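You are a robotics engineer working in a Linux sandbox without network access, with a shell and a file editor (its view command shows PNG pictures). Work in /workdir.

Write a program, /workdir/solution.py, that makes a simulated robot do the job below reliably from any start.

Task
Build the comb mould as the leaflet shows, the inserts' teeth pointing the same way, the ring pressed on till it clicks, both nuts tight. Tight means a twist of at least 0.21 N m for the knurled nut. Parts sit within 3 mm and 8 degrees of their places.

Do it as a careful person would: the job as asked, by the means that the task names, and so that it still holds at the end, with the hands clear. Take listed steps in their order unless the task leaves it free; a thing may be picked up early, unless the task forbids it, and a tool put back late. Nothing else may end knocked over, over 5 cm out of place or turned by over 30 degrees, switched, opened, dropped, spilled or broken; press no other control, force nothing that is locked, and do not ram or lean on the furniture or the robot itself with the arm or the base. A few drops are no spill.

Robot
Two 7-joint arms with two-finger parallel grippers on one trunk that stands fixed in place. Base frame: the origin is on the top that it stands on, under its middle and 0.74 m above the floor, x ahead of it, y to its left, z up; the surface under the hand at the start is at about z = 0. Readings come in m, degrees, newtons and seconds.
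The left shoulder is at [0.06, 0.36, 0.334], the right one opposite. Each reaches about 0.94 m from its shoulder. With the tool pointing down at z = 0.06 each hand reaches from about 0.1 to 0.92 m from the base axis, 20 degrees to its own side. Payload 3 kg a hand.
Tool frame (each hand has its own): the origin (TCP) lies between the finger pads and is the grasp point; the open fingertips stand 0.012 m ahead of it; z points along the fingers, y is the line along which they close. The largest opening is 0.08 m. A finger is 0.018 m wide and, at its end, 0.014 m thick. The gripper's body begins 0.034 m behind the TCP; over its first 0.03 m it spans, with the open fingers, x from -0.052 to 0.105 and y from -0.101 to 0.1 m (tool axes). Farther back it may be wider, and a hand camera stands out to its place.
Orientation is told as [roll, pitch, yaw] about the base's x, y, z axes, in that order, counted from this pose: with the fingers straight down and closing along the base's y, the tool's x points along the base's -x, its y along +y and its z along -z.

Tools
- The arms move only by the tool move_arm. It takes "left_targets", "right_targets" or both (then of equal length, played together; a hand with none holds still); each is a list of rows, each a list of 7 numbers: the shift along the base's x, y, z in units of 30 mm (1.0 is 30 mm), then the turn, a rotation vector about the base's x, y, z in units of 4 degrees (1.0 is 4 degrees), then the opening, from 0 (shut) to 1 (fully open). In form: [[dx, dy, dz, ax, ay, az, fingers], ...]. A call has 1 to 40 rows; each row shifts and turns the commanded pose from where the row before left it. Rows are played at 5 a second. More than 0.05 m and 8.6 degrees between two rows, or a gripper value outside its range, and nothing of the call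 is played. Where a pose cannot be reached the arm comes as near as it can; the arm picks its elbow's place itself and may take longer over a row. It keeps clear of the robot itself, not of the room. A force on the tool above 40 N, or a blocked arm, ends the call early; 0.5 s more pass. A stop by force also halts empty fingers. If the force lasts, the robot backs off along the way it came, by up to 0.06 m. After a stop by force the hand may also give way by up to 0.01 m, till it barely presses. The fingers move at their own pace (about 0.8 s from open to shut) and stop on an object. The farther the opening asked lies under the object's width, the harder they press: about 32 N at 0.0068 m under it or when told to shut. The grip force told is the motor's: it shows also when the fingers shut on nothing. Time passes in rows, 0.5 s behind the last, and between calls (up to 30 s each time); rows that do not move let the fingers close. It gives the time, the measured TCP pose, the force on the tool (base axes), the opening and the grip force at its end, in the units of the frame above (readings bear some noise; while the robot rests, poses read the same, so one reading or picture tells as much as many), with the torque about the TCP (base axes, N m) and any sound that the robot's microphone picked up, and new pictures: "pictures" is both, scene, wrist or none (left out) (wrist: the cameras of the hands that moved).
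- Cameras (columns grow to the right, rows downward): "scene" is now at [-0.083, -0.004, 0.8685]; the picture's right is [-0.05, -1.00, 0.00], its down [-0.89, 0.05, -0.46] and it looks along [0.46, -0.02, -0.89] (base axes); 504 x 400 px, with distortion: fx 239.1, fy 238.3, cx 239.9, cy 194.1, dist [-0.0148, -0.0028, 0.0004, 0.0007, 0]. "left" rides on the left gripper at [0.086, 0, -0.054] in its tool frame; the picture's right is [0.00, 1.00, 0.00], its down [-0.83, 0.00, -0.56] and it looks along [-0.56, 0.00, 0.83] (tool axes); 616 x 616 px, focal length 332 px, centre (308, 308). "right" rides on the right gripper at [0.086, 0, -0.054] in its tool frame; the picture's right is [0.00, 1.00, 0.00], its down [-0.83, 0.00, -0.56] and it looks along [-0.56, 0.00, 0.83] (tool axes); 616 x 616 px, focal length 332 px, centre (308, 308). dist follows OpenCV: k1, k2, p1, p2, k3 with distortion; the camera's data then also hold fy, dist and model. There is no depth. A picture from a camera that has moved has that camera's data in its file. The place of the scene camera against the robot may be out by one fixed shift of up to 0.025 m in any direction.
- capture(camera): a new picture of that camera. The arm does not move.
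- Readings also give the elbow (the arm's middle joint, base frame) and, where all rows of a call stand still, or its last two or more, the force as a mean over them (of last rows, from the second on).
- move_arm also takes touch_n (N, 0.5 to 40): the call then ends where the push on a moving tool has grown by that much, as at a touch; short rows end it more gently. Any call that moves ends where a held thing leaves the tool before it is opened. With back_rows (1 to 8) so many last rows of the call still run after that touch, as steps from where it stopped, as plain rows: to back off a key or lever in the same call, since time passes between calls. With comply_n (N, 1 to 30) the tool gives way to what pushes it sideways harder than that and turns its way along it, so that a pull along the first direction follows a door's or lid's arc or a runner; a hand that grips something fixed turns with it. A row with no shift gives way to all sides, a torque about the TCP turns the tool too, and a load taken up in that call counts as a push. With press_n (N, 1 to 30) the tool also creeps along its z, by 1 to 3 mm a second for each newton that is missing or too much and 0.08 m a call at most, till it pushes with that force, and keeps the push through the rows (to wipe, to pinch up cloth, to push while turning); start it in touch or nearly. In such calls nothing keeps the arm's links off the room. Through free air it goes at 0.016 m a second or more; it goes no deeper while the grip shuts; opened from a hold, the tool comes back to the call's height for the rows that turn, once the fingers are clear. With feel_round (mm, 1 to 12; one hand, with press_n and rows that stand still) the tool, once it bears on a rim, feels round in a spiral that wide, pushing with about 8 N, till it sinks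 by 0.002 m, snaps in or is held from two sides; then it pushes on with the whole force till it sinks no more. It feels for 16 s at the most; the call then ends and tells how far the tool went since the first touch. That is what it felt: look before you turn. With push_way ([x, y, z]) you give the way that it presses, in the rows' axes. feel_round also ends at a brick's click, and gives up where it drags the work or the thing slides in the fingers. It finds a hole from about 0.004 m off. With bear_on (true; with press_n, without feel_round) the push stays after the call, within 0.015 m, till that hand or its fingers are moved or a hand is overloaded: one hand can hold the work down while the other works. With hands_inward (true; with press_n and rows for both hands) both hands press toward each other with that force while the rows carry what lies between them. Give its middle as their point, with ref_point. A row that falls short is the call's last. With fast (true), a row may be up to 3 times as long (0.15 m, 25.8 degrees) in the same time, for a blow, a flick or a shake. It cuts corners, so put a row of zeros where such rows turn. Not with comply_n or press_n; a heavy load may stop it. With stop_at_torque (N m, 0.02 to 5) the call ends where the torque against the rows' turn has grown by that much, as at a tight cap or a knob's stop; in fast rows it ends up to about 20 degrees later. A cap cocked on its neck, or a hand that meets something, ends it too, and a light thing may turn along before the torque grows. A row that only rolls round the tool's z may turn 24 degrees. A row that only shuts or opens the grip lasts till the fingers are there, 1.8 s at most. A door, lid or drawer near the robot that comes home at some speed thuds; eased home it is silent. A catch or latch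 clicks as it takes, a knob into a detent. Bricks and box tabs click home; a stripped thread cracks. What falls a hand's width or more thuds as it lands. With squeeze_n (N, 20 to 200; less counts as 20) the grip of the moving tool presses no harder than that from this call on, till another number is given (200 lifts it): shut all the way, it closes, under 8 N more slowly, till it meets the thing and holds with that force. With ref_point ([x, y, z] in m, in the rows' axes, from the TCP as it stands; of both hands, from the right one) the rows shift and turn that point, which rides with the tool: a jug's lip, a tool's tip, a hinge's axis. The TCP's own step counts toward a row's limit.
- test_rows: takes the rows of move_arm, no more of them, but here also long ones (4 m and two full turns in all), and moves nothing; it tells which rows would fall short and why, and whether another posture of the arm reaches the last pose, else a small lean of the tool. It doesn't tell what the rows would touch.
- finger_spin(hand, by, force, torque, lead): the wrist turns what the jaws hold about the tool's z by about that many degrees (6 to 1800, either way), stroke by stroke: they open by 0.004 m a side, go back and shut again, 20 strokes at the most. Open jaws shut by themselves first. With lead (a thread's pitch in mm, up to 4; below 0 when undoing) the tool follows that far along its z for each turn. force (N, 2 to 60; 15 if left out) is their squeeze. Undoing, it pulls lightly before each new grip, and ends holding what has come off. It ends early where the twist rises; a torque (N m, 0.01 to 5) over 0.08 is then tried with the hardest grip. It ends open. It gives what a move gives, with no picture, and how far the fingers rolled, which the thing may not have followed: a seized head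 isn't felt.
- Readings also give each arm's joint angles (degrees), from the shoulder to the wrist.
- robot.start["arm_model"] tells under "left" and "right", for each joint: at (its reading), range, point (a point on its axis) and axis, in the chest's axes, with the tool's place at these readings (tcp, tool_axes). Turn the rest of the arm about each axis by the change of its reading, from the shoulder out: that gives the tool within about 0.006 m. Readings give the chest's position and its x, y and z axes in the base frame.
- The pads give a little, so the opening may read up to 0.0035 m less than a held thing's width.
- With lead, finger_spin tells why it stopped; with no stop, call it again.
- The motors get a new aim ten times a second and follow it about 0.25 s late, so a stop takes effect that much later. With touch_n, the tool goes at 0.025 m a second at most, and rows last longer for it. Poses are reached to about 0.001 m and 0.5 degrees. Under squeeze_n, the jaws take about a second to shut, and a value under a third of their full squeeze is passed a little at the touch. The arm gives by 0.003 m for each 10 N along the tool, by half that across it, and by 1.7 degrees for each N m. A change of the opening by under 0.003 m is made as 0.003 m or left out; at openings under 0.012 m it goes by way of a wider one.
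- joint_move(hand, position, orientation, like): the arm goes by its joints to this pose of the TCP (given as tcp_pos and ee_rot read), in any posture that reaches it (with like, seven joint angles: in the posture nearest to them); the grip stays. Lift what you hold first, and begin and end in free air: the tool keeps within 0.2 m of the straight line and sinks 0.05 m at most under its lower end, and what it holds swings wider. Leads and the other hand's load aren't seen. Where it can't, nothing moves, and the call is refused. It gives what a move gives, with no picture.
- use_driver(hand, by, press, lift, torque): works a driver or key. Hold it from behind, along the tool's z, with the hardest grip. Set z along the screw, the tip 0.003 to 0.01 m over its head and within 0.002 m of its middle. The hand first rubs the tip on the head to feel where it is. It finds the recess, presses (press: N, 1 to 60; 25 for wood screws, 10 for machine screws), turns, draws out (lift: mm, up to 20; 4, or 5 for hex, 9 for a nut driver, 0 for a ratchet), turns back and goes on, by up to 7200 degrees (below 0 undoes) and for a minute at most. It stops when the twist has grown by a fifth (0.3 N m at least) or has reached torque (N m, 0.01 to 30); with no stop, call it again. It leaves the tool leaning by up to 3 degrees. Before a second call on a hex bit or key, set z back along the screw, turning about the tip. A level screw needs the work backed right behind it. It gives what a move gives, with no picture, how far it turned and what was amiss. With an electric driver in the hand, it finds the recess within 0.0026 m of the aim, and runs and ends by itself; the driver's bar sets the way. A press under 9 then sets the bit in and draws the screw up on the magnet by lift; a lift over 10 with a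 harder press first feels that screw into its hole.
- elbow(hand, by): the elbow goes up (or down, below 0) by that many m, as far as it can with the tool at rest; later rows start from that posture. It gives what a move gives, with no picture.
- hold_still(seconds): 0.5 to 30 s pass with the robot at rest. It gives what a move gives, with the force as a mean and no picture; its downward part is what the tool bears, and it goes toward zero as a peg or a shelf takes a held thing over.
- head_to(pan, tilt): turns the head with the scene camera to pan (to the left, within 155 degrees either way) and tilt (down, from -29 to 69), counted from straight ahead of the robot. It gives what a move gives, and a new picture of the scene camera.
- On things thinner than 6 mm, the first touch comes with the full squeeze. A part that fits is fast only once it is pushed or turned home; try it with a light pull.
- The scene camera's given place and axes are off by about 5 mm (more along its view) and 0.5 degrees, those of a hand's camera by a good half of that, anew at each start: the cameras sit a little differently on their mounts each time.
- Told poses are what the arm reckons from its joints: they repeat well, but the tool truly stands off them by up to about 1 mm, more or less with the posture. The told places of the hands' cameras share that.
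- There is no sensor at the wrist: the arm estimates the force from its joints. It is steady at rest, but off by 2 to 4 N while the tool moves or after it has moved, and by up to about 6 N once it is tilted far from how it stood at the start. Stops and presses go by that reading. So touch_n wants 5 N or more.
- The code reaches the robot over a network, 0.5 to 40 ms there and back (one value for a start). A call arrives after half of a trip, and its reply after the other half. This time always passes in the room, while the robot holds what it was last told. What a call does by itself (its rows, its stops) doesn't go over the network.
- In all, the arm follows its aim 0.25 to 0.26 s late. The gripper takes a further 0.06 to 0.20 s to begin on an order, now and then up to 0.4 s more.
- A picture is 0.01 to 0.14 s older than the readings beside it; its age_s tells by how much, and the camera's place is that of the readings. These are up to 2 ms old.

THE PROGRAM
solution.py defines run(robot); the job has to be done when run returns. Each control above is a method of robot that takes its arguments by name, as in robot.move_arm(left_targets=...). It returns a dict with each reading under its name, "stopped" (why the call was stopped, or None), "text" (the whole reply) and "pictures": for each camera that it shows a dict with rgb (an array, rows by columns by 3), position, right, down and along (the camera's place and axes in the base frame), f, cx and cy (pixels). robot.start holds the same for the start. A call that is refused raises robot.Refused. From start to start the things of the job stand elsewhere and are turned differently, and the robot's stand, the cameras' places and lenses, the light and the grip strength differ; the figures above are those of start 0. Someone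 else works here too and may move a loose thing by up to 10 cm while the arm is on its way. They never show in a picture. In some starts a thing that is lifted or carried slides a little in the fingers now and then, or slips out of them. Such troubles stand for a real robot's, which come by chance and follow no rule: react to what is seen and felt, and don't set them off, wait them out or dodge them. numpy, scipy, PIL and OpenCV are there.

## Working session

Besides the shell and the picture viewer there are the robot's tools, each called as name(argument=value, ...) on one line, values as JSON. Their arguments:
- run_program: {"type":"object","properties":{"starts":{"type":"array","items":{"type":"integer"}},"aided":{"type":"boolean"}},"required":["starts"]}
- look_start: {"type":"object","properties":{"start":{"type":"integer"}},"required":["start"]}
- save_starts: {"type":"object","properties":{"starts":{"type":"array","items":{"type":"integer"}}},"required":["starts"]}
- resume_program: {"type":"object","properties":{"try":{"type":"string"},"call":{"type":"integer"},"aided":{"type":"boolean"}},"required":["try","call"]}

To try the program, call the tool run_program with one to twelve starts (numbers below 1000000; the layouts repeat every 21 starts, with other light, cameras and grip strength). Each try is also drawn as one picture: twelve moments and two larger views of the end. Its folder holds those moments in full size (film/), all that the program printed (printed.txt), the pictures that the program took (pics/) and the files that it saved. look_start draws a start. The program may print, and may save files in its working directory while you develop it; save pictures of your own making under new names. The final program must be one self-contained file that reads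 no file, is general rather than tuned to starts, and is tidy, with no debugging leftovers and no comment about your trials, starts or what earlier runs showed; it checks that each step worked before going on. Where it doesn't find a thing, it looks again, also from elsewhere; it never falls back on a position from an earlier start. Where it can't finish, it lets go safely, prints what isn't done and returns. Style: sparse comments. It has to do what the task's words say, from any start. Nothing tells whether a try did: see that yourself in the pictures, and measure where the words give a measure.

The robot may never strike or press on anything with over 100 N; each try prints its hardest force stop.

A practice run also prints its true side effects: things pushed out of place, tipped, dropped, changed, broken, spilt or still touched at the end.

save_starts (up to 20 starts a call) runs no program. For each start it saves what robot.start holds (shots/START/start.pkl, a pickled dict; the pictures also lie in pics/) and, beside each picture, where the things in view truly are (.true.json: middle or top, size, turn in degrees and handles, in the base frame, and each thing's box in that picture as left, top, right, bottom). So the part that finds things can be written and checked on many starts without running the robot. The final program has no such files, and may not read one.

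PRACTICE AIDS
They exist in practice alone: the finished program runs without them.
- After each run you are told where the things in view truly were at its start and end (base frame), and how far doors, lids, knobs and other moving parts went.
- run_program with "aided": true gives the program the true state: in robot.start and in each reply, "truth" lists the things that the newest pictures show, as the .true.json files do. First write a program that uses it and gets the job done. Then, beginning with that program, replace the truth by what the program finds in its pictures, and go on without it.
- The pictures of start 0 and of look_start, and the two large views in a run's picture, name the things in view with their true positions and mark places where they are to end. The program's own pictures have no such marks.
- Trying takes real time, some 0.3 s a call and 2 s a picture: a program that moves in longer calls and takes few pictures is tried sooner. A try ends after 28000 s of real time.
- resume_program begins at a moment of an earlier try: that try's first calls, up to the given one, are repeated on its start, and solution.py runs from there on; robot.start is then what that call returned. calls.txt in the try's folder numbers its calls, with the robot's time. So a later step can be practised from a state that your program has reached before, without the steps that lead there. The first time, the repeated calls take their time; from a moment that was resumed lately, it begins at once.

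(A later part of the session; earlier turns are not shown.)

```bash
cd /workdir; cat src/e_arm.py
```

```text
# ---------------------------------------------------------------- the robot's own shape

def hand_boxes(opening):
    """Pads, knuckles, palm, rear box, camera and its bracket, as (pose, half sizes) in the tool frame."""
    y = opening / 2 / MM
    boxes = [((0, s * (y + 7.2), 3), (9, 7.2, 9), 0) for s in (-1, 1)]
    boxes += [((0, s * (y + 15), -21), (11, 12, 15), 0) for s in (-1, 1)]
    boxes += [((0, 0, -74), (24, 102, 39), 0), ((-36, 0, -64), (16, 17, 18), 0),
              ((94, 0, -68), (14, 16, 14), -34), ((56, 0, -86), (30, 10, 6), -21)]
    return [(shift(*np.multiply(c, MM)) @ turn(y=pitch), np.multiply(half, MM)) for c, half, pitch in boxes]


def box_distance(T, half, points):
    """From boxes at the poses T (B, 4, 4) to the points (N, 3)."""
    d = np.abs((points - T[:, None, :3, 3]) @ T[:, :3, :3]) - half
    return np.linalg.norm(np.maximum(d, 0), axis=2) + np.minimum(d.max(2), 0)


def segment_distance(a, b, points):
    ab, ap = (b - a)[:, None], points - a[:, None]
    t = np.clip((ap * ab).sum(2) / ((ab * ab).sum(2) + 1e-12), 0, 1)
    return np.linalg.norm(ap - t[..., None] * ab, axis=2)


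def beads(a, b, radius, step=None):
    points = span(a, b, step or 0.7 * radius)
    return np.column_stack([points, np.full(len(points), radius)])


def box_beads(T, half, step):
    """Points on the top and the sides of a box, as spheres of no size."""
    points = grid(*(span(-h, h, step) for h in half))
    shell = ((np.abs(points) > half - 1e-6) & (np.sign(points) * T[2, :3] > -0.5)).any(1)
    return np.column_stack([apply(T, points[shell]), np.zeros(shell.sum())])


def thing_beads(thing):
    shape = thing.shape
    if thing.kind == "leaflet":
        points = shape.rows[:, :3]
    elif shape.round:
        rim = shape.hull()[::2]
        points = np.vstack([rim, rim[::2] * (0.4, 0.4, 1), (rim + np.roll(rim, 12, 0))[:12] / 2])
    else:
        return np.vstack([box_beads(T, half, 0.008) for T, half in thing.blocks()])
    return np.column_stack([apply(thing.pose, points), np.zeros(len(points))])


POST = np.vstack([beads((0, 0, 0), (0, 0, 0.035), 0.053, 0.012), beads((0, 0, 0.06), (0, 0, 0.08), 0.045),
                  beads((-0.07, 0, 0.105), (0.06, 0, 0.105), 0.026, 0.01),
                  beads((0.01, 0, 0.11), (-0.2, 0, 0.87), 0.033), [[-0.12, 0, 0.88, 0.1]]])
# Convex solids as rows (outward normal, offset): wall, window frame and sill on the bench; the leaflet on its stand.
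WALLS = [[(0, -1, 0, 0.5)], [(0, -1, 0, 0.465), (-1, 0, 0, -0.37)], [(0, -1, 0, 0.395), (-1, 0, 0, -0.37), (0, 0, 1, -0.19)]]
EASEL = [(0, -0.882, 0.472, -0.0835), (1, 0, 0, -0.21), (-1, 0, 0, -0.21), (0, 1, 0, -0.097), (0, 0, 1, -0.266)]
PARK = np.radians([0, -40, 0, 115, 0, 105, 0])


class Chain:
    """One arm's kinematics, for many postures at once; angles in radians."""

    def __init__(self, model, chest):
        self.at = np.radians(model["at"])
        self.low, self.high = (np.radians(model["range"]) + np.radians([4, -4])).T
        self.low[3] = np.radians(33)
        frames = []
        for point, axis in zip(model["point"], unit(np.array(model["axis"]))):
            x = unit(np.cross(axis, np.eye(3)[np.abs(axis).argmin()]))
            frames.append(shift(*point))
            frames[-1][:3, :3] = np.column_stack([x, np.cross(axis, x), axis])
        frames.append(shift(*model["tcp"]))
        frames[-1][:3, :3] = Rotation.from_matrix(np.transpose(model["tool_axes"])).as_matrix()
        self.links = [chest @ frames[0]] + [inv(a) @ b for a, b in zip(frames, frames[1:])]
        self.shoulder, self.sense = self.links[0][:3, 3], np.sign(self.links[0][2, 2])
        x, y, _ = self.shoulder
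        self.pedestal = np.vstack([beads((x, y, 0), (x, y, 0.13), 0.099, 0.03), beads((x, y, 0.15), (x, y, 0.3), 0.087)]
                                  + [beads((x - 0.01, y + s, 0.01), (x - 0.12, y + s, 0.03), 0.07) for s in (-0.04, 0.04)])
        self.bad_postures = np.zeros((0, 7))

    def shun(self, q):
        self.bad_postures = np.vstack([self.bad_postures, q])

    def shunned(self, q):
        """Which postures are close to one that has led to trouble."""
        return (np.abs(np.atleast_2d(q)[:, None] - self.bad_postures).max(2) < 0.12).any(1)

    def frames(self, q):
        angle = np.atleast_2d(q) - self.at
        spin = np.tile(np.eye(4), (len(angle), 7, 1, 1))
        spin[..., 0, 0] = spin[..., 1, 1] = np.cos(angle)
        spin[..., 1, 0], spin[..., 0, 1] = np.sin(angle), -np.sin(angle)
        T, out = np.eye(4), []
        for j in range(7):
            T = T @ self.links[j] @ spin[:, j]
            out.append(T)
        return np.stack(out + [T @ self.links[7]], 1)

    def tool(self, q):
        return self.frames(q)[:, 7]

    def solve(self, goals, seed=None):
        """Postures for the tool poses, with the elbow upright or as in the seed, and which of them are valid."""
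        if seed is None:
            away = goals[:, :2, 3] - self.shoulder[:2]
            heading = np.arctan2(away[:, 1], away[:, 0])
            yaw = np.arctan2(-goals[:, 0, 1], goals[:, 1, 1])
            q = np.tile(np.radians([0, 20, 0, 125, 0, 35, 0]), (len(goals), 1))
            q[:, 0], q[:, 6] = self.sense * heading, self.sense * (heading - yaw)
        else:
            q = np.array(np.broadcast_to(seed, (len(goals), 7)))
        swivel = q[:, 2].copy()
        for i in range(26):
            F = self.frames(q)
            error = np.hstack([goals[:, :3, 3] - F[:, 7, :3, 3],
                               0.3 * rotvec_of(goals[:, :3, :3] @ F[:, 7, :3, :3].transpose(0, 2, 1))])
            axes = F[:, :7, :3, 2]
            J = np.concatenate([np.cross(axes, F[:, 7:, :3, 3] - F[:, :7, :3, 3]), 0.3 * axes], 2)
            hold = np.array([0, 0, 4e-3, 0, 3e-4, 0, 0]) * (i < 18)
            wish = np.zeros_like(q)
            wish[:, 2], wish[:, 4] = swivel - q[:, 2], -q[:, 4]
            step = np.linalg.solve(J @ J.transpose(0, 2, 1) + np.diag(hold + 2e-4),
                                   J @ error[..., None] + (hold * wish)[..., None])[..., 0]
            q += step / np.maximum(1, np.abs(step).max(1, keepdims=True) / 0.4)
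            q[:, :6] = np.clip(q[:, :6], self.low[:6], self.high[:6])
        if seed is None:
            middle = (self.low[6] + self.high[6]) / 2
            q[:, 6] = middle + wrap(q[:, 6] - middle, 2 * np.pi)
        return q, (np.linalg.norm(error, axis=1) < 1e-3) & (q[:, 6] > self.low[6]) & (q[:, 6] < self.high[6])

    @staticmethod
    def capsules(F):
        """Ends and radius of: shoulder, upper arm, elbow, forearm, wrist."""
        shoulder, upper, elbow, wrist, tool = (F[:, j, :3, 3] for j in (1, 2, 3, 5, 7))
        a2, a4, a5, a6, z = (F[:, j, :3, 2] for j in (1, 3, 4, 5, 7))
        back = a5 * np.sign(((elbow - wrist) * a5).sum(1, keepdims=True))
        return [(shoulder - 0.06 * a2, shoulder + 0.06 * a2, 0.068), (shoulder, upper, 0.06), (upper, elbow, 0.06),
                (elbow - 0.05 * a4, elbow + 0.05 * a4, 0.06), (wrist + 0.36 * back, wrist, 0.058),
                *[(wrist + 0.2 * back + s * 0.03 * a6, wrist + s * 0.07 * a6, 0.05) for s in (-1, 1)],
                (wrist, tool - 0.207 * z, 0.055), (tool - 0.155 * z, tool - 0.25 * z, 0.05),
                (tool - 0.14 * z, tool - 0.14 * z - 0.045 * (F[:, 7, :3, 0] + F[:, 7, :3, 1]), 0.028)]

    def beads(self, q):
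        F = self.frames(q)
        parts = [beads(a[0], b[0], r + 0.012) for a, b, r in self.capsules(F)]
        hand = [(-0.085, 0.085, 0, -0.07, 0.045), (-0.045, 0.045, 0, -0.01, 0.03), (0, 0, 0.09, -0.07, 0.03)]
        parts += [beads(*apply(F[0, 7], np.array([[x, y0, z], [x, y1, z]])), r) for y0, y1, x, z, r in hand]
        return np.vstack([self.pedestal, *parts])


class Space:
    """What one arm has to keep clear of."""

    def __init__(self, chain, solids, cloud, floor):
        self.chain, self.solids, self.cloud, self.floor = chain, solids, cloud, floor

    def near(self, places, radius, cloud):
        low, high = places.min(0) - radius - 0.06, places.max(0) + radius + 0.06
        return cloud[((cloud[:, :3] + cloud[:, 3:] > low) & (cloud[:, :3] - cloud[:, 3:] < high)).all(1)]

    def from_solids(self, points):
        return np.min([(points @ planes[:, :3].T + planes[:, 3]).max(-1) for planes in self.solids], (0, -1))

    def hand_room(self, tools, boxes, floor=True):
        """Least distance, up to 0.06 m, from the boxes that ride with the tool to anything."""
        room = np.full(len(tools), 0.06)
        everything = np.vstack([self.cloud, self.chain.pedestal])
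        for local, half in boxes:
            T = tools @ local
            corners = apply(T, CORNERS * half)
            room = np.minimum(room, self.from_solids(corners))
            if floor:
                room = np.minimum(room, corners[..., 2].min(1) - self.floor)
            cloud = self.near(corners.reshape(-1, 3), 0, everything)
            if len(cloud):
                room = np.minimum(room, (box_distance(T, half, cloud[:, :3]) - cloud[:, 3]).min(1))
        return room

    def link_room(self, F):
        room = np.full(len(F), 0.06)
        for k, (a, b, radius) in list(enumerate(self.chain.capsules(F)))[2:]:
            ends = np.stack([a, b], 1)
            room = np.minimum(room, self.from_solids(ends) - radius)
            cloud = np.vstack([self.cloud, self.chain.pedestal]) if k > 6 else self.cloud
            cloud = self.near(ends.reshape(-1, 3), radius, cloud)
            if len(cloud):
                room = np.minimum(room, (segment_distance(a, b, cloud[:, :3]) - cloud[:, 3]).min(1) - radius)
        return room

    def room(self, q, boxes):
        F = self.chain.frames(q)
        room = np.concatenate([np.minimum(self.hand_room(f[:, 7], boxes), self.link_room(f))
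                               for f in np.split(F, range(24, len(F), 24))])
        return np.where(self.chain.shunned(q), np.minimum(room, 0.004), room)

    def edge_free(self, a, b, boxes, margin, ends):
        """Is the straight way between two postures clear? Close to the route's ends it may be as tight as they are."""
        q = np.linspace(a, b, int(np.abs(b - a) @ (0.6, 0.6, 0.3, 0.4, 0.2, 0.2, 0.12) / 0.02) + 3)
        need = np.full(len(q), margin)
        for end, room in ends:
            need = np.minimum(need, room - 0.002 + 0.04 * np.maximum(np.abs(q - end).max(1) - 0.05, 0))
        return bool((self.room(q, boxes) >= need).all())

    def route(self, start, goal, boxes, margin, low=False):
        """Postures that lead from start to goal, found in a lazily checked road map."""
        chain = self.chain
        ends = list(zip((start, goal), self.room(np.array([start, goal]), boxes)))
        if ends[1][1] < -0.002:
            return None
        if self.edge_free(start, goal, boxes, margin, ends):
            return [goal]
        rng = np.random.default_rng(0)
        for scatter in (0.0, 0.1, 0.25):
            t, rise, sideways = grid(np.linspace(0, 1, 5), (0.03, 0.06, 0.1, 0.16, 0.24, 0.34), (0, 1)).T
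            seeds = start + t[:, None] * (goal - start)
            poses = chain.tool(seeds)
            inward = unit(np.array([0.45, 0.0]) - poses[:, :2, 3])
            poses[:, :2, 3] += sideways[:, None] * (0.08 * inward + scatter * rng.normal(size=inward.shape))
            poses[:, 2, 3] += rise
            nodes, valid = chain.solve(poses, seeds)
            nodes = nodes[valid]
            nodes = np.vstack([start, goal, nodes[self.room(nodes, boxes) > margin]]) if len(nodes) else [start, goal]
            way = self.cheapest(np.array(nodes), lambda a, b: self.edge_free(a, b, boxes, margin, ends), low)
            if way:
                return way
        return None

    def cheapest(self, nodes, free, low):
        height = self.chain.tool(nodes)[:, 2, 3]
        cost = np.linalg.norm((nodes[:, None] - nodes) * (1, 1, 1, 1, 0.5, 0.5, 0.3), axis=2) + 0.15
        cost *= 1 + 6 * low * (height[:, None] + height)
        reached, queue = {}, [(0.0, 0.0, 0, 0)]
        for _ in range(400):
            while queue and queue[0][2] in reached:
                heapq.heappop(queue)
            if not queue:
                return None
            _, so_far, node, before = heapq.heappop(queue)
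            if node and not free(nodes[before], nodes[node]):
                continue
            reached[node] = reached[before] + [nodes[node]] if node else []
            if node == 1:
                return reached[1]
            for k in set(range(len(nodes))) - set(reached):
                total = so_far + cost[node, k]
                heapq.heappush(queue, (total + 1.5 * cost[k, 1] * (k != 1), total, k, node))
        return None
```

```bash
cd /workdir; cat src/f_cell.py
```

```text
# ---------------------------------------------------------------- moving

PARTS = ["base", "ejector", "cavity", "brass", "copper", "top", "sprue", "ring"] + 2 * ["spacer", "spring", "bush", "nut"]
HOVER, OVER_STUDS, FINGER_GAP, LET_GO = 0.045, 0.117, 0.012, 0.006


class Trouble(Exception):
    """Something went wrong that a fresh look and a new attempt may put right."""


class Refusal(Trouble):
    """The robot would not take a call."""


class Arm:
    """One arm: tool is its measured pose, aim the commanded one, grip its load's pose in the tool frame."""

    def __init__(self, cell, name):
        self.cell, self.name, start = cell, name, cell.robot.start
        chest = shift(*start["chest position"])
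        chest[:3, :3] = np.transpose(start["chest axes"])
        self.chain = Chain(start["arm_model"][name], chest)
        self.eye, self.bias, self.fingers, self.parked = Eye(), np.eye(4), 0.08, False
        self.load = self.grasp = self.grip = None
        self.read(start)
        self.aim = self.tool
        self.mount = inv(self.tool) @ View(start["pictures"][name], self.eye).told

    def read(self, reply):
        self.tool = shift(*reply[f"{self.name}_tcp_pos"])
        self.tool[:3, :3] = Rotation.from_euler("xyz", reply[f"{self.name}_ee_rot"], degrees=True).as_matrix()
        self.tool = self.tool @ DOWN @ self.bias
        self.q = np.radians(reply[f"{self.name}_joint angles"])
        self.opening = reply[f"{self.name}_opening"]
        self.force = np.array(reply[f"{self.name}_force"])

    def call(self, control, aim=None, **arguments):
        reply = self.cell.call(control, **arguments)
        arrived = aim is not None and not reply["stopped"] and np.abs(aim - self.tool)[:3, 3].max() < 0.008
        self.aim = aim if arrived else self.tool
        if self.load:
            thing = self.load
            thing.pose = self.tool @ self.grip
            if "left the tool" in (reply["stopped"] or "") or self.opening < self.grasp.width - 0.005:
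                self.load = None
                note("SLIP at", thing.pose[:3, 3] * 1e3, "in base", (inv(self.cell.base.pose) @ thing.pose)[:3, 3] * 1e3, reply["time_s"])
                self.cell.lose(thing, "slipped out")
        return reply

    def boxes(self):
        held = [(self.grip @ shift(*b[:3]), b[3:]) for b in self.load.shape.boxes] if self.load else []
        return hand_boxes(max(self.opening, self.fingers)) + held

    def rows(self, rows, aim=None, **how):
        targets = [[*map(float, row), self.fingers / 0.08] for row in rows]
        return self.call("move_arm", aim, **{f"{self.name}_targets": targets}, **how)

    def move(self, goal, pace=0.012, **how):
        """A straight line to the goal in rows of at most pace; tells whether it ran to its end."""
        step, swing = goal[:3, 3] - self.aim[:3, 3], np.degrees(rotvec_of(goal @ inv(self.aim)))
        count = min(int(max(np.linalg.norm(step) / pace, np.linalg.norm(swing) / 4)) + 1, 40)
        self.parked = False
        return not self.rows([np.r_[step / 0.03, swing / 4] / count] * count, goal, **how)["stopped"]

    def go(self, goal):
        if not self.move(goal):
            raise Trouble(f"the {self.name} arm was stopped")

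    def rise(self, free=HOVER):
        """Goes straight up till the hand and its load are above whatever they are among."""
        tips = self.tool @ shift(z=0.015)
        lowest = min(self.load.bottom(), tips[2, 3]) if self.load else tips[2, 3]
        if self.cell.over_mould(self.load.pose if self.load else tips, 0.03):
            free = max(free, OVER_STUDS)
        if lowest < free - 0.004:
            self.go(up(self.aim, free - lowest))

    def set_fingers(self, opening):
        if opening != self.fingers:
            self.fingers = opening
            self.rows(np.zeros((3, 6)), self.aim)

    def let_go(self):
        self.load = None
        self.set_fingers(min(self.grasp.width + LET_GO, 0.08))

    def swing(self, q, splits=3):
        """Moves by the joints, in shorter swings if the robot finds no way for a long one."""
        pose = self.chain.tool(q)[0]
        angles = Rotation.from_matrix((pose @ DOWN)[:3, :3]).as_euler("xyz", degrees=True)
        self.parked = False
        try:
            reply = self.call("joint_move", pose @ self.bias, hand=self.name, position=pose[:3, 3].tolist(),
                              orientation=angles.tolist(), like=np.degrees(q).tolist())
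        except Refusal:
            note("refused", splits, np.degrees(self.q), np.degrees(q))
            if not splits:
                raise
            self.swing((self.q + q) / 2, splits - 1)
            self.swing(q, splits - 1)
        else:
            if reply["stopped"]:
                raise Refusal(reply["stopped"])

    def travel(self, q):
        way = self.cell.space(self).route(self.q, q, self.boxes(), 0.015, low=bool(self.load))
        try:
            if way is None:
                raise Refusal(f"no free way for the {self.name} arm")
            for posture in way:
                self.swing(posture)
        except Refusal:
            self.chain.shun([q, self.q] if way else q)
            raise

    def park(self):
        if self.parked:
            return
        postures = np.radians([(swing, -lean, 0, 115, 0, 65 + lean, swing)
                               for lean in (40, 55) for swing in (0, -15, 15, -30, 30)])
        room = self.cell.space(self).room(postures, self.boxes())
        self.travel(postures[np.minimum(room, 0.04).argmax()])
        self.parked = True

    def look(self):
        self.call("hold_still", self.aim, seconds=0.5)
        picture = self.cell.robot.capture(camera=self.name)["pictures"][self.name]
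        view = View(picture, self.eye, self.mount, self.opening)
        if self.load:
            self.load.pose = view.tool @ self.grip
            view.blind += self.load.blocks()
        return view


class Cell:
    """The robot and what it knows of the bench."""

    def __init__(self, robot):
        self.robot, self.things = robot, []
        self.tape = self.leaflet = self.base = None
        self.arms = [Arm(self, name) for name in HANDS]
        self.surveyed, self.clicks, self.rng = False, 0, np.random.default_rng(0)

    def call(self, control, **arguments):
        try:
            reply = getattr(self.robot, control)(**arguments)
        except self.robot.Refused as refusal:
            raise Refusal(f"{control} was refused: {refusal}") from refusal
        for arm in self.arms:
            arm.read(reply)
        self.clicks += any(sound in str(reply.get("heard")) for sound in ("snap", "click"))
        return reply

    def other(self, arm):
        return self.arms[1 - self.arms.index(arm)]

    def space(self, arm, but=(), other_parked=False):
        other = self.other(arm)
        cloud = [POST, other.chain.beads(PARK if other_parked else other.q), thing_beads(self.leaflet)]
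        cloud += [thing_beads(t) for t in self.things if t is not arm.load and t not in but]
        solids = [planes @ inv(self.tape.pose) for planes in WALLS] + [EASEL @ inv(self.leaflet.pose)]
        return Space(arm.chain, solids, np.vstack(cloud), 0.0 if self.surveyed else 0.11)

    def scene_view(self):
        return View(self.robot.capture(camera="scene")["pictures"]["scene"], Eye())

    def find_room(self, scene, views):
        """Finds bench and leaflet in the scene picture and corrects them by the hands' views."""
        match, self.leaflet, bench = find_leaflet(scene, find_bench(scene)[1])
        self.tape = Thing("tape", bench, tape_shape())
        search(views, self.tape, 0.04, 2, [self.leaflet])
        self.leaflet.pose = self.tape.pose @ inv(bench) @ self.leaflet.pose
        search(views, self.leaflet, 0.03, 3)
        fit(views, [self.tape, self.leaflet], [self.leaflet])
        return match > 0.4

    def viewpoints(self, spots, height, sides=3):
        """For each arm, postures from which the spots are seen from several sides."""
        low, high = spots.min(0) - height, spots.max(0) + height
        places = grid(span(low[0], high[0], height / 3), span(low[1], high[1], height / 3), np.arange(0, 360, 60))
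        poses = placed(shift(z=height), places) @ DOWN
        cameras = poses @ self.arms[0].mount
        rays = (spots - cameras[:, None, :3, 3]) @ poses[:, :3, :3]
        slope = rays[..., :2] / rays[..., 2:]
        cover = (np.abs(slope[..., 0] + 0.36) < 0.44) & (np.abs(slope[..., 1]) < 0.62)
        away = cameras[:, None, :2, 3] - spots[:, :2]
        side = (np.arctan2(away[..., 1], away[..., 0]) / np.pi * 2 % 4).astype(int) % 4
        options = []
        for arm in self.arms:
            reach = np.linalg.norm(poses[:, :2, 3] - arm.chain.shoulder[:2], axis=1)
            own_side = poses[:, 1, 3] * np.sign(arm.chain.shoulder[1]) > -0.12
            ks = np.flatnonzero(cover.any(1) & own_side & (poses[:, 0, 3] > 0.16) & (reach > 0.3) & (reach < 0.8))
            q, valid = arm.chain.solve(poses[ks])
            space = self.space(arm, other_parked=True)
            options += [(k, arm, space, posture, 1 - 0.3 * reach[k]) for k, posture in zip(ks[valid], q[valid])]
        ks, ease = np.array([o[0] for o in options], int), np.array([o[4] for o in options])
        worth, index, plan = np.ones((len(spots), 4)), np.arange(len(spots)), {arm: [] for arm in self.arms}
        while len(ks):
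            gain = (cover[ks] * worth[index, side[ks]]).sum(1) * ease
            k, arm, space, posture, _ = options[gain.argmax()]
            if gain.max() < 0.3 ** (sides - 1) * min(len(spots), 30):
                break
            ease[gain.argmax()] = 0
            if space.room(posture, hand_boxes(0.08))[0] > 0.035:
                plan[arm].append(posture)
                worth[cover[k]] *= 0.3
                worth[index[cover[k]], side[k, cover[k]]] *= 0.3
        return plan

    def tour(self, spots, height, sides=3):
        views = []
        for arm, postures in self.viewpoints(spots, height, sides).items():
            if postures:
                self.other(arm).park()
                arm.set_fingers(0.0 if arm.load else 0.08)
            while postures:
                nearest = np.argmin([np.abs((q - arm.q) * (1, 1, 1, 1, 1, 1, 0.4)).max() for q in postures])
                try:
                    arm.travel(postures.pop(nearest))
                    views.append(arm.look())
                except Trouble as trouble:
                    print("a view is left out:", trouble)
        return views

    def bench_spots(self):
        spots = apply(flat(self.tape.pose), grid(span(-0.55, 0.55, 0.04), span(-0.38, 0.34, 0.04), [0.0]))
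        reach = np.min([np.linalg.norm(spots[:, :2] - arm.chain.shoulder[:2], axis=1) for arm in self.arms], 0)
        free = self.space(self.arms[0]).from_solids(spots[:, None]) > 0.01
        return spots[free & (spots[:, 0] > 0.02) & (reach > 0.11) & (reach < 0.93)]

    def obstacles(self):
        """The things that are known to stand somewhere."""
        return [t for t in self.things if not (t.lost or t.seated and self.base.lost)
                and all(t is not arm.load for arm in self.arms)] + [self.leaflet]

    def face_base(self):
        """The base looks the same from both sides; its -y, where the teeth will point, is to face the robot."""
        if self.base.pose[:2, 1] @ self.base.pose[:2, 3] < 0:
            self.base.pose = self.base.pose @ turn(z=180)

    def survey(self):
        """Looks the bench over, calibrates the hand cameras and finds the parts."""
        pictures = self.robot.start["pictures"]
        first = [View(pictures[arm.name], arm.eye, arm.mount) for arm in self.arms]
        for view in first:
            view.eye.sight([view])
        self.find_room(View(pictures["scene"], Eye()), first)
        spots = self.bench_spots()
        views = first + self.tour(spots, 0.24)
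        eyes = [arm.eye for arm in self.arms]
        for eye in eyes:
            eye.sight([v for v in views if v.eye is eye])
        fit(views, [self.tape, self.leaflet], [self.leaflet], eyes=eyes)
        self.things = recognise(views, [*PARTS, "stand"], spots, [self.leaflet])
        for thing in self.things:
            thing.pose = flat(thing.pose)
        fit(views, self.things + [self.tape], self.obstacles(), eyes=eyes)
        for arm in self.arms:
            arm.bias = shift(*finger_offset([v for v in views if v.eye is arm.eye]))
            arm.mount, arm.tool, arm.aim = inv(arm.bias) @ arm.mount, arm.tool @ arm.bias, arm.aim @ arm.bias
        for kind in PARTS:
            if len(self.things_of(kind)) < PARTS.count(kind):
                self.things.append(Thing(kind, shift(x=-9.0)))
                self.things[-1].lost = True
        self.base = self.things_of("base")[0]
        self.base.seated = self.surveyed = True
        self.face_base()

    def over_mould(self, pose, margin=0.0):
        return self.base and (np.abs((inv(self.base.pose) @ pose)[:2, 3]) < self.base.shape.size[:2] / 2 + margin).all()

    def things_of(self, kind):
        return [thing for thing in self.things if thing.kind == kind]

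    def lose(self, thing, how):
        thing.lost = True
        raise Trouble(f"the {thing.kind} {how}")

    def mould_spots(self):
        """Places on top of the plates and blocks of the mould."""
        tops = [thing.blocks()[0] for thing in self.things if thing.seated and not thing.shape.round]
        return np.vstack([apply(T, grid(span(-x, x, 0.04), span(-y, y, 0.04), [z])) for T, (x, y, z) in tops])

    def place_base(self, pose):
        change = pose @ inv(self.base.pose)
        for thing in self.things:
            if thing.seated:
                thing.pose = change @ thing.pose

    def take_stock(self, views, spots):
        """Checks the loose things among the spots, and finds the lost ones that the views show there."""
        for thing in self.obstacles()[:-1]:
            near = best_views(views, thing, self.obstacles())
            if not thing.seated and len(near) > 1 and np.linalg.norm(spots - thing.pose[:3, 3], axis=1).min() < 0.03:
                thing.lost = confirm(near, copy.copy(thing), self.obstacles(), reaches=(3, 2, 1.5)) < 0.8 * FOUND
        lost = [thing for thing in self.things if thing.lost]
        for found in recognise(views, [thing.kind for thing in lost], spots, self.obstacles(), fallen=True):
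            thing = min((t for t in lost if t.lost and t.kind == found.kind), key=lambda t: gap(t.pose, found.pose))
            if thing is self.base:
                self.place_base(min(spun([flat(found.pose)], 180), key=lambda p: -p[:2, 0] @ thing.pose[:2, 0]))
            else:
                thing.pose, thing.stance = found.pose, found.stance
            thing.lost = False

    def look_for(self, thing, more_spots):
        """Looks for a lost thing around its last place, then farther and farther from it."""
        for arm in self.arms:
            arm.rise(0.1)
        thing.pose = up(thing.pose, -thing.bottom())
        spots = self.bench_spots()
        if not self.base.lost:
            spots = np.vstack([spots, self.mould_spots(), more_spots])
        for reach, height in ((0.14, 0.2), (0.3, 0.22), (np.inf, self.rng.uniform(0.18, 0.28))):
            near = spots[np.linalg.norm(spots[:, :2] - thing.pose[:2, 3], axis=1) < reach]
            if len(near):
                self.take_stock(self.tour(near, height), near)
            if not thing.lost:
                return
        raise Trouble(f"the {thing.kind} can't be found")
```

```bash
cd /workdir; cat src/g_plan.py src/h_work.py
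```

```text
# ---------------------------------------------------------------- choosing grasps

# How high over a part's foot the fingertips take it, in mm.
TIPS = {"spacer": 17, "ejector": 4, "spring": 11, "cavity": 3, "brass": 8.5, "copper": 8.5, "bush": 3,
        "top": 4, "sprue": 12.5, "ring": 3, "nut": 5}
LEANS = (0, 15, -15, 25, -25, 35, -33, 45, 52)

# The tool's pose in the part's frame when shut, how far to the side of that the open hand comes down,
# and the stance in which the part is set down again.
Grasp = namedtuple("Grasp", "arm tool width side cost stance", defaults=[UPRIGHT])


def lowest(boxes, tools):
    return np.min([apply(tools @ T, CORNERS * half)[..., 2].min(-1) for T, half in boxes], 0)


def leaning(tilt):
    """The tool leaning about the line along which it closes, with its lowest corner at z = 0."""
    tool = turn(y=tilt) @ DOWN
    return up(tool, -lowest(hand_boxes(0.0)[:1], tool))


def hand_fits(thing, tools, width, stance):
    """With which of the tool poses, given in the part's frame, is the hand clear of the part and of the bench?"""
    boxes, body = hand_boxes(width), apply(inv(thing.pose), thing_beads(thing)[:, :3])
    clear = np.min([box_distance(tools @ T, half, body).min(1) for T, half in boxes[4:]], 0) > 2 * MM
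    return clear & (lowest(boxes, stance @ tools) > 1.5 * MM)


def with_sides(arms, grasp):
    return [grasp._replace(arm=arm, side=side * MM, cost=grasp.cost + abs(side) / 5)
            for arm in arms for side in (0, 9, -9)]


def grasps_for(arms, thing, fetching):
    """Grasps for an upright part; for fetching they may lean and lie off its middle."""
    size, tips, grasps = thing.extent, TIPS[thing.kind] * MM, []
    yaws, tilts, offsets = (0, 180), (0,), (0, 0.12, -0.12) if thing.kind == "ejector" else (0,)
    if fetching:
        tips = np.clip(size[2] - 11 * MM, 2 * MM, tips)
        yaws, tilts, offsets = (0, 90, 180, 270), LEANS, (0, 0.12, -0.12, 0.24, -0.24)
    elif thing.kind == "spacer":
        yaws, tilts, offsets = (90, 270), (0, 28), (0, 0.24)
    if thing.spins:
        yaws, offsets = (0,), (0, 0.006 / size[0]) if fetching else (0,)
    for yaw, tilt, offset in itertools.product(yaws, tilts, offsets):
        length, width = size[:2] if yaw % 180 == 0 else size[1::-1]
        tool = turn(z=yaw) @ shift(offset * length, 0, tips) @ leaning(tilt)
        if width < 0.06 and hand_fits(thing, tool[None], width, UPRIGHT)[0]:
            cost = abs(tilt) / (40 if tilt > 0 else 25) + abs(offset) * length / (0.003 if thing.spins else 0.03)
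            grasp = Grasp(None, tool, width, 0.0, cost)
            grasps += with_sides(arms, grasp) if fetching else [grasp._replace(arm=arm) for arm in arms]
    return grasps


def pad_share(thing, tools):
    """How much of a firm hold the pads get on the part from each of the tool poses, up to 1."""
    middle, half = np.split(thing.shape.boxes[0], 2)
    if thing.shape.round:
        half = half * Z
    else:
        half = half * (np.abs(tools[0, :3, 1]) < 0.5)
    core = middle + grid(*[span(-h, h, MM) for h in half])
    x, _, z = np.moveaxis(apply(inv(tools), core), -1, 0)
    count = ((np.abs(x) < 8 * MM) & (z > -5 * MM) & (z < 11 * MM)).sum(1)
    return np.minimum(count / (9 if thing.shape.round else 120), 1)


def turning_grasps(arms, thing):
    """Grasps for a fallen part, which turn it towards upright about the line along which the fingers close."""
    shape, now, grasps = thing.shape, tilt_of(thing.stance), []
    for yaw, tilt in itertools.product((0,) if thing.spins else range(0, 360, 180 if shape.round else 90), LEANS):
        lying = turn(z=-yaw) @ thing.stance
        length, width, height = np.ptp(apply(lying, shape.hull()), axis=0)
        places = grid(span(-0.6 * length, 0.6 * length, max(1.5 * MM, length / 20)), [0], span(2 * MM, height, height / 8))
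        tools = np.array([inv(lying) @ shift(*place) @ leaning(tilt) for place in places])
        hold = pad_share(thing, tools)
        tools, hold = tools[hold > 0.4], hold[hold > 0.4]
        if width > 0.06 or not len(tools):
            continue
        cost = 3 * (1 - hold) + np.linalg.norm(tools[:, :3, 3] - shape.boxes[0, :3], axis=1) / 0.03
        cost[~hand_fits(thing, tools, width, thing.stance)] = np.inf
        for then, way in itertools.product(shape.tilts, (1, -1)):
            stance = shape.resting(turn(y=way * (now - then)) @ lying)
            lean = tilt + way * (now - then)
            if then < now + 1 and abs(tilt_of(stance) - then) < 1 and min(LEANS) - 6 < lean < max(LEANS) + 6:
                total = np.where(hand_fits(thing, tools, width, stance), cost, np.inf)
                if total.min() < np.inf:
                    total += (abs(tilt) + abs(lean)) / 60 + then / 8
                    grasps += with_sides(arms, Grasp(None, tools[total.argmin()], width, 0.0, total.min(), stance))
    return grasps


def fetch_grasps(arms, thing):
    return grasps_for(arms, thing, True) if thing.upright else turning_grasps(arms, thing)


def pushes_for(arms, thing, heading):
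    """Poses of the nearly shut hand just behind the part, for a push along the heading."""
    size, pushes = thing.extent, []
    length = size[0] if thing.spins or heading % 180 == 0 else size[1]
    for yaw, tilt in itertools.product(range(0, 360, 30), (0, 15, -15, 25, -25, 35, 45)):
        tool = up(turn(z=yaw) @ leaning(tilt), 3 * MM)
        corners = np.vstack([apply(tool @ T, CORNERS * half) for T, half in hand_boxes(FINGER_GAP)])
        corners = corners[corners[:, 2] < size[2] + 5 * MM]
        front = corners[:, 0].max()
        aside = corners[corners[:, 0] > front - MM, 1].mean()
        tool = inv(thing.stance) @ turn(z=heading) @ shift(-length / 2 - front - 3 * MM, -aside) @ tool
        cost = abs(tilt) / 40 + (0 if yaw % 180 == 0 else 1 if yaw % 90 == 0 else 2)
        pushes += [Grasp(arm, tool, 0.0, 0.0, cost) for arm in arms if front < 0.03]
    return pushes


def opening_for(grasp):
    return min(grasp.width + FINGER_GAP + 2 * abs(grasp.side), 0.08)


def rise_at(cell, thing, pose):
    """How far above this place the part is free to travel."""
    return OVER_STUDS - thing.bottom(pose) if cell.over_mould(pose) else HOVER


class Visits:
    """What it costs to bring a hand down to each place with each grasp: guessed first, worked out on demand.

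    With most_drop the part is set down, and may be let go that far above the place; without, it is picked up.
    """

    def __init__(self, cell, thing, places, grasps, most_drop=None):
        self.picking, self.most_drop, self.grasps = most_drop is None, most_drop or 0.0, grasps
        self.rise = rise_at(cell, thing, places.reshape(-1, 4, 4)[0])
        self.spaces = {arm: cell.space(arm, but=[thing], other_parked=True) for arm in cell.arms}
        self.tools = places[..., None, :, :] @ np.array([g.tool @ shift(y=g.side * self.picking) for g in grasps])
        shape = self.tools.shape[:-2]
        self.cost, self.drop, self.q = np.full(shape, np.inf), np.full(shape, np.nan), np.zeros((*shape, 2, 7))
        for arm in {g.arm for g in grasps}:
            own = np.broadcast_to([g.arm is arm for g in grasps], shape)
            above, high = arm.chain.solve(up(self.tools[own], self.rise))
            below, low = arm.chain.solve(self.tools[own], above)
            self.q[own] = q = np.stack([above, below], 1)
            play = np.minimum(q - arm.chain.low, arm.chain.high - q).min((1, 2))
            valid = high & low & (np.abs(above - below).max(1) < 1.2)
            self.cost[own] = np.where(valid, 0.03 / (np.abs(play) + 0.03) + 1.0 + 8 * arm.chain.shunned(above), np.inf)
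        if self.picking:
            self.cost += [g.cost + 0.2 * g.arm.parked for g in grasps]

    def entry(self, index):
        """This table's entry for an index into tables that are broadcast together."""
        return tuple(k % n for k, n in zip(index[-self.cost.ndim:], self.cost.shape))

    def refine(self, k):
        """Puts the room around hand and arm into a guessed cost; tells whether that was still to do."""
        if not np.isnan(self.drop[k]):
            return False
        grasp = self.grasps[k[-1]]
        space, boxes = self.spaces[grasp.arm], hand_boxes(opening_for(grasp) if self.picking else grasp.width + LET_GO)
        heights = np.r_[span(0, self.most_drop, 0.002), span(self.most_drop, self.rise, 0.012)]
        poses = np.array([up(self.tools[k], h) for h in heights])
        pads = boxes[:2] + hand_boxes(grasp.width)[:2] * bool(grasp.side)
        room = np.minimum(space.hand_room(poses, pads, floor=False), space.hand_room(poses, boxes[2:]))
        room = np.minimum.accumulate(room[::-1])[::-1]
        costs = np.where((room > 1.4 * MM) & (heights <= self.most_drop), 0.005 / np.maximum(room, MM) + heights / 0.006, np.inf)
        links = space.link_room(space.chain.frames(self.q[k])).min() if costs.min() < np.inf else 0.0
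        self.cost[k] += costs.min() + 0.015 / links - 1.0 if links > 0.003 else np.inf
        self.drop[k] = heights[costs.argmin()]
        return True


def cheapest_way(*tables, extra=0.0):
    """The cost and the index of the cheapest combination of visits, or None."""
    while True:
        total = sum(table.cost for table in tables) + extra
        best = np.unravel_index(total.argmin(), total.shape)
        if total[best] == np.inf:
            return None
        if not any(table.refine(table.entry(best)) for table in tables):
            return total[best], best


def free_spots(cell, thing, count=8):
    """Places on the bench, well apart, where the part can be set down; and what speaks against each."""
    spots = cell.bench_spots()
    space = cell.space(cell.arms[0], but=[thing], other_parked=True)
    cloud = np.vstack([space.cloud, cell.arms[0].chain.pedestal])
    cloud = cloud[cloud[:, 2] < 0.12]
    room = np.min(np.linalg.norm(spots[:, None, :2] - cloud[:, :2], axis=2) - cloud[:, 3], 1)
    room = np.minimum(room, space.from_solids(spots[:, None])) - np.linalg.norm(thing.shape.size) / 2
    inner = (np.abs(apply(inv(cell.tape.pose), spots)[:, :2]) < (0.42, 0.24)).all(1)
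    way = sum(np.linalg.norm(spots - pose[:3, 3], axis=1) for pose in (thing.pose, cell.base.pose))
    awkward = np.linalg.norm(spots[:, :2] - (0.48, 0), axis=1)
    cost = np.where(inner & (room > 0.01), 0.04 / np.clip(room, 0.01, 0.08) + 2 * way + 4 * awkward, np.inf)
    chosen = []
    for k in np.argsort(cost)[:np.isfinite(cost).sum()]:
        if len(chosen) < count and all(np.linalg.norm(spots[k] - spots[j]) > 0.09 for j in chosen):
            chosen.append(k)
    return [shift(*spots[k, :2]) for k in chosen], cost[chosen]


# ---------------------------------------------------------------- the steps of the leaflet

# In mm: the seat along its host and over the bench, the way from first contact down to it, the most it may slide alone.
Step = namedtuple("Step", "kind host x z lead drop")
STEPS = [
    Step("spacer", "base", -STUD, 16, 81, 18), Step("spacer", "base", STUD, 16, 81, 18),
    Step("ejector", "base", 0, 16, 9, 4),
    Step("spring", "ejector", -RETURN_PIN, 26, 29, 20), Step("spring", "ejector", RETURN_PIN, 26, 29, 20),
    Step("cavity", "base", 0, 48, 49, 0),
    Step("brass", "cavity", -25.2, 58, 6, 0), Step("copper", "cavity", 25.2, 58, 6, 0),
    Step("bush", "base", -STUD, 64, 33, 0), Step("bush", "base", STUD, 64, 33, 0),
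    Step("top", "base", 0, 64, 33, 0),
    Step("sprue", "top", 0, 73, 11, 0),
    Step("ring", "sprue", 0, 84, 12, 0),
    Step("nut", "base", -STUD, 84, 13, 0), Step("nut", "base", STUD, 84, 13, 0),
]
DEAR = 12.0

# The part's pose as it is taken, its turn on its seat, and how far above the seat the hand lets go.
Plan = namedtuple("Plan", "cost thing pose grasp yaw drop", defaults=[None, None])


def seat_of(cell, step):
    host = cell.things_of(step.host)[0]
    place = inv(cell.base.pose) @ host.pose
    yaw = 0.0 if host.spins else wrap(yaw_of(place), 180)
    return cell.base.pose @ planar(*place[:2, 3], yaw) @ shift(step.x * MM, 0, step.z * MM)


def like_poses(thing, pose):
    return spun([pose], 0, 15) if thing.spins else pose[None]


def seat_visits(cell, thing, step, grasps):
    seats = spun([seat_of(cell, step)], thing.shape.period, 15)
    return seats, Visits(cell, thing, seats, grasps, step.drop * MM)


def direct_plan(cell, thing, step, held=None):
    """How to bring the part to its seat with one grasp: any good one, or the one it is held with."""
    if not thing.upright:
        return None
    grasps, poses = [held] if held else grasps_for(cell.arms, thing, False), like_poses(thing, thing.pose)
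    seats, put = seat_visits(cell, thing, step, grasps)
    way = cheapest_way(put, extra=np.zeros((1, 1, 1))) if held else cheapest_way(put, Visits(cell, thing, poses[:, None], grasps))
    if way is None:
        return None
    cost, (p, s, g) = way
    return Plan(cost, thing, poses[p], grasps[g], yaw_of(inv(seats[0]) @ seats[s]), put.drop[s, g])


def fetch_plan(cell, thing):
    """How to get hold of the part at all, to set it down somewhere handier."""
    grasps, poses = fetch_grasps(cell.arms, thing), like_poses(thing, thing.pose)
    way = cheapest_way(Visits(cell, thing, poses, grasps)) if grasps else None
    return way and Plan(way[0], thing, poses[way[1][0]], grasps[way[1][1]])


def resting_place(cell, thing, held, step):
    """Where to set the held part down so that the next grasp brings it to its seat, or nearer to upright."""
    spots, costs = free_spots(cell, thing)
    places = spun(spots, 0)[:, None] @ held.stance
    extra = np.repeat(costs, len(places) // len(spots))[:, None, None]
    put, rested = Visits(cell, thing, places, [held], 0.0), Thing(thing.kind, held.stance, stance=held.stance)
    grasps = grasps_for(cell.arms, rested, False) if rested.upright else turning_grasps(cell.arms, rested)
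    grasps = sorted((g for g in grasps if not g.side), key=lambda g: g.cost)[:16]
    onward = [Visits(cell, thing, places, grasps)] if grasps else []
    if rested.upright:
        onward.append(seat_visits(cell, thing, step, grasps)[1])
    way = cheapest_way(put, *onward, extra=extra) or cheapest_way(put, extra=extra)
    if way is None:
        raise Trouble(f"no free place for the {thing.kind}")
    return places[way[1][0], 0]


def shove_plan(cell, thing):
    """A push that brings a part which no grasp can reach to where one can: the hand's pose and the part's way."""
    start, options = thing.pose, []
    space = cell.space(cell.arms[0], but=[thing], other_parked=True)
    body = [(shift(*b[:3]), b[3:]) for b in thing.shape.boxes]
    for heading, length in itertools.product(range(0, 360, 30 if thing.spins else 90), (0.02, 0.035, 0.07)):
        way = (thing.footing @ turn(z=heading))[:3, 0] * length
        poses = np.array([shift(*part) @ start for part in span(way / 4, way, 0.01)])
        pushes = pushes_for(cell.arms, thing, heading)
        if space.hand_room(poses, body, floor=False).min() > 0.004:
            found = cheapest_way(Visits(cell, thing, start, pushes), Visits(cell, thing, poses[-1], pushes))
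            thing.pose = poses[-1]
            fetch = found and fetch_plan(cell, thing)
            thing.pose = start
            if fetch:
                options.append((found[0] + fetch.cost + 10 * length, pushes[found[1][0]], way))
    if not options:
        raise Trouble(f"no hand can get at the {thing.kind}")
    return min(options, key=lambda option: option[0])[1:]
```

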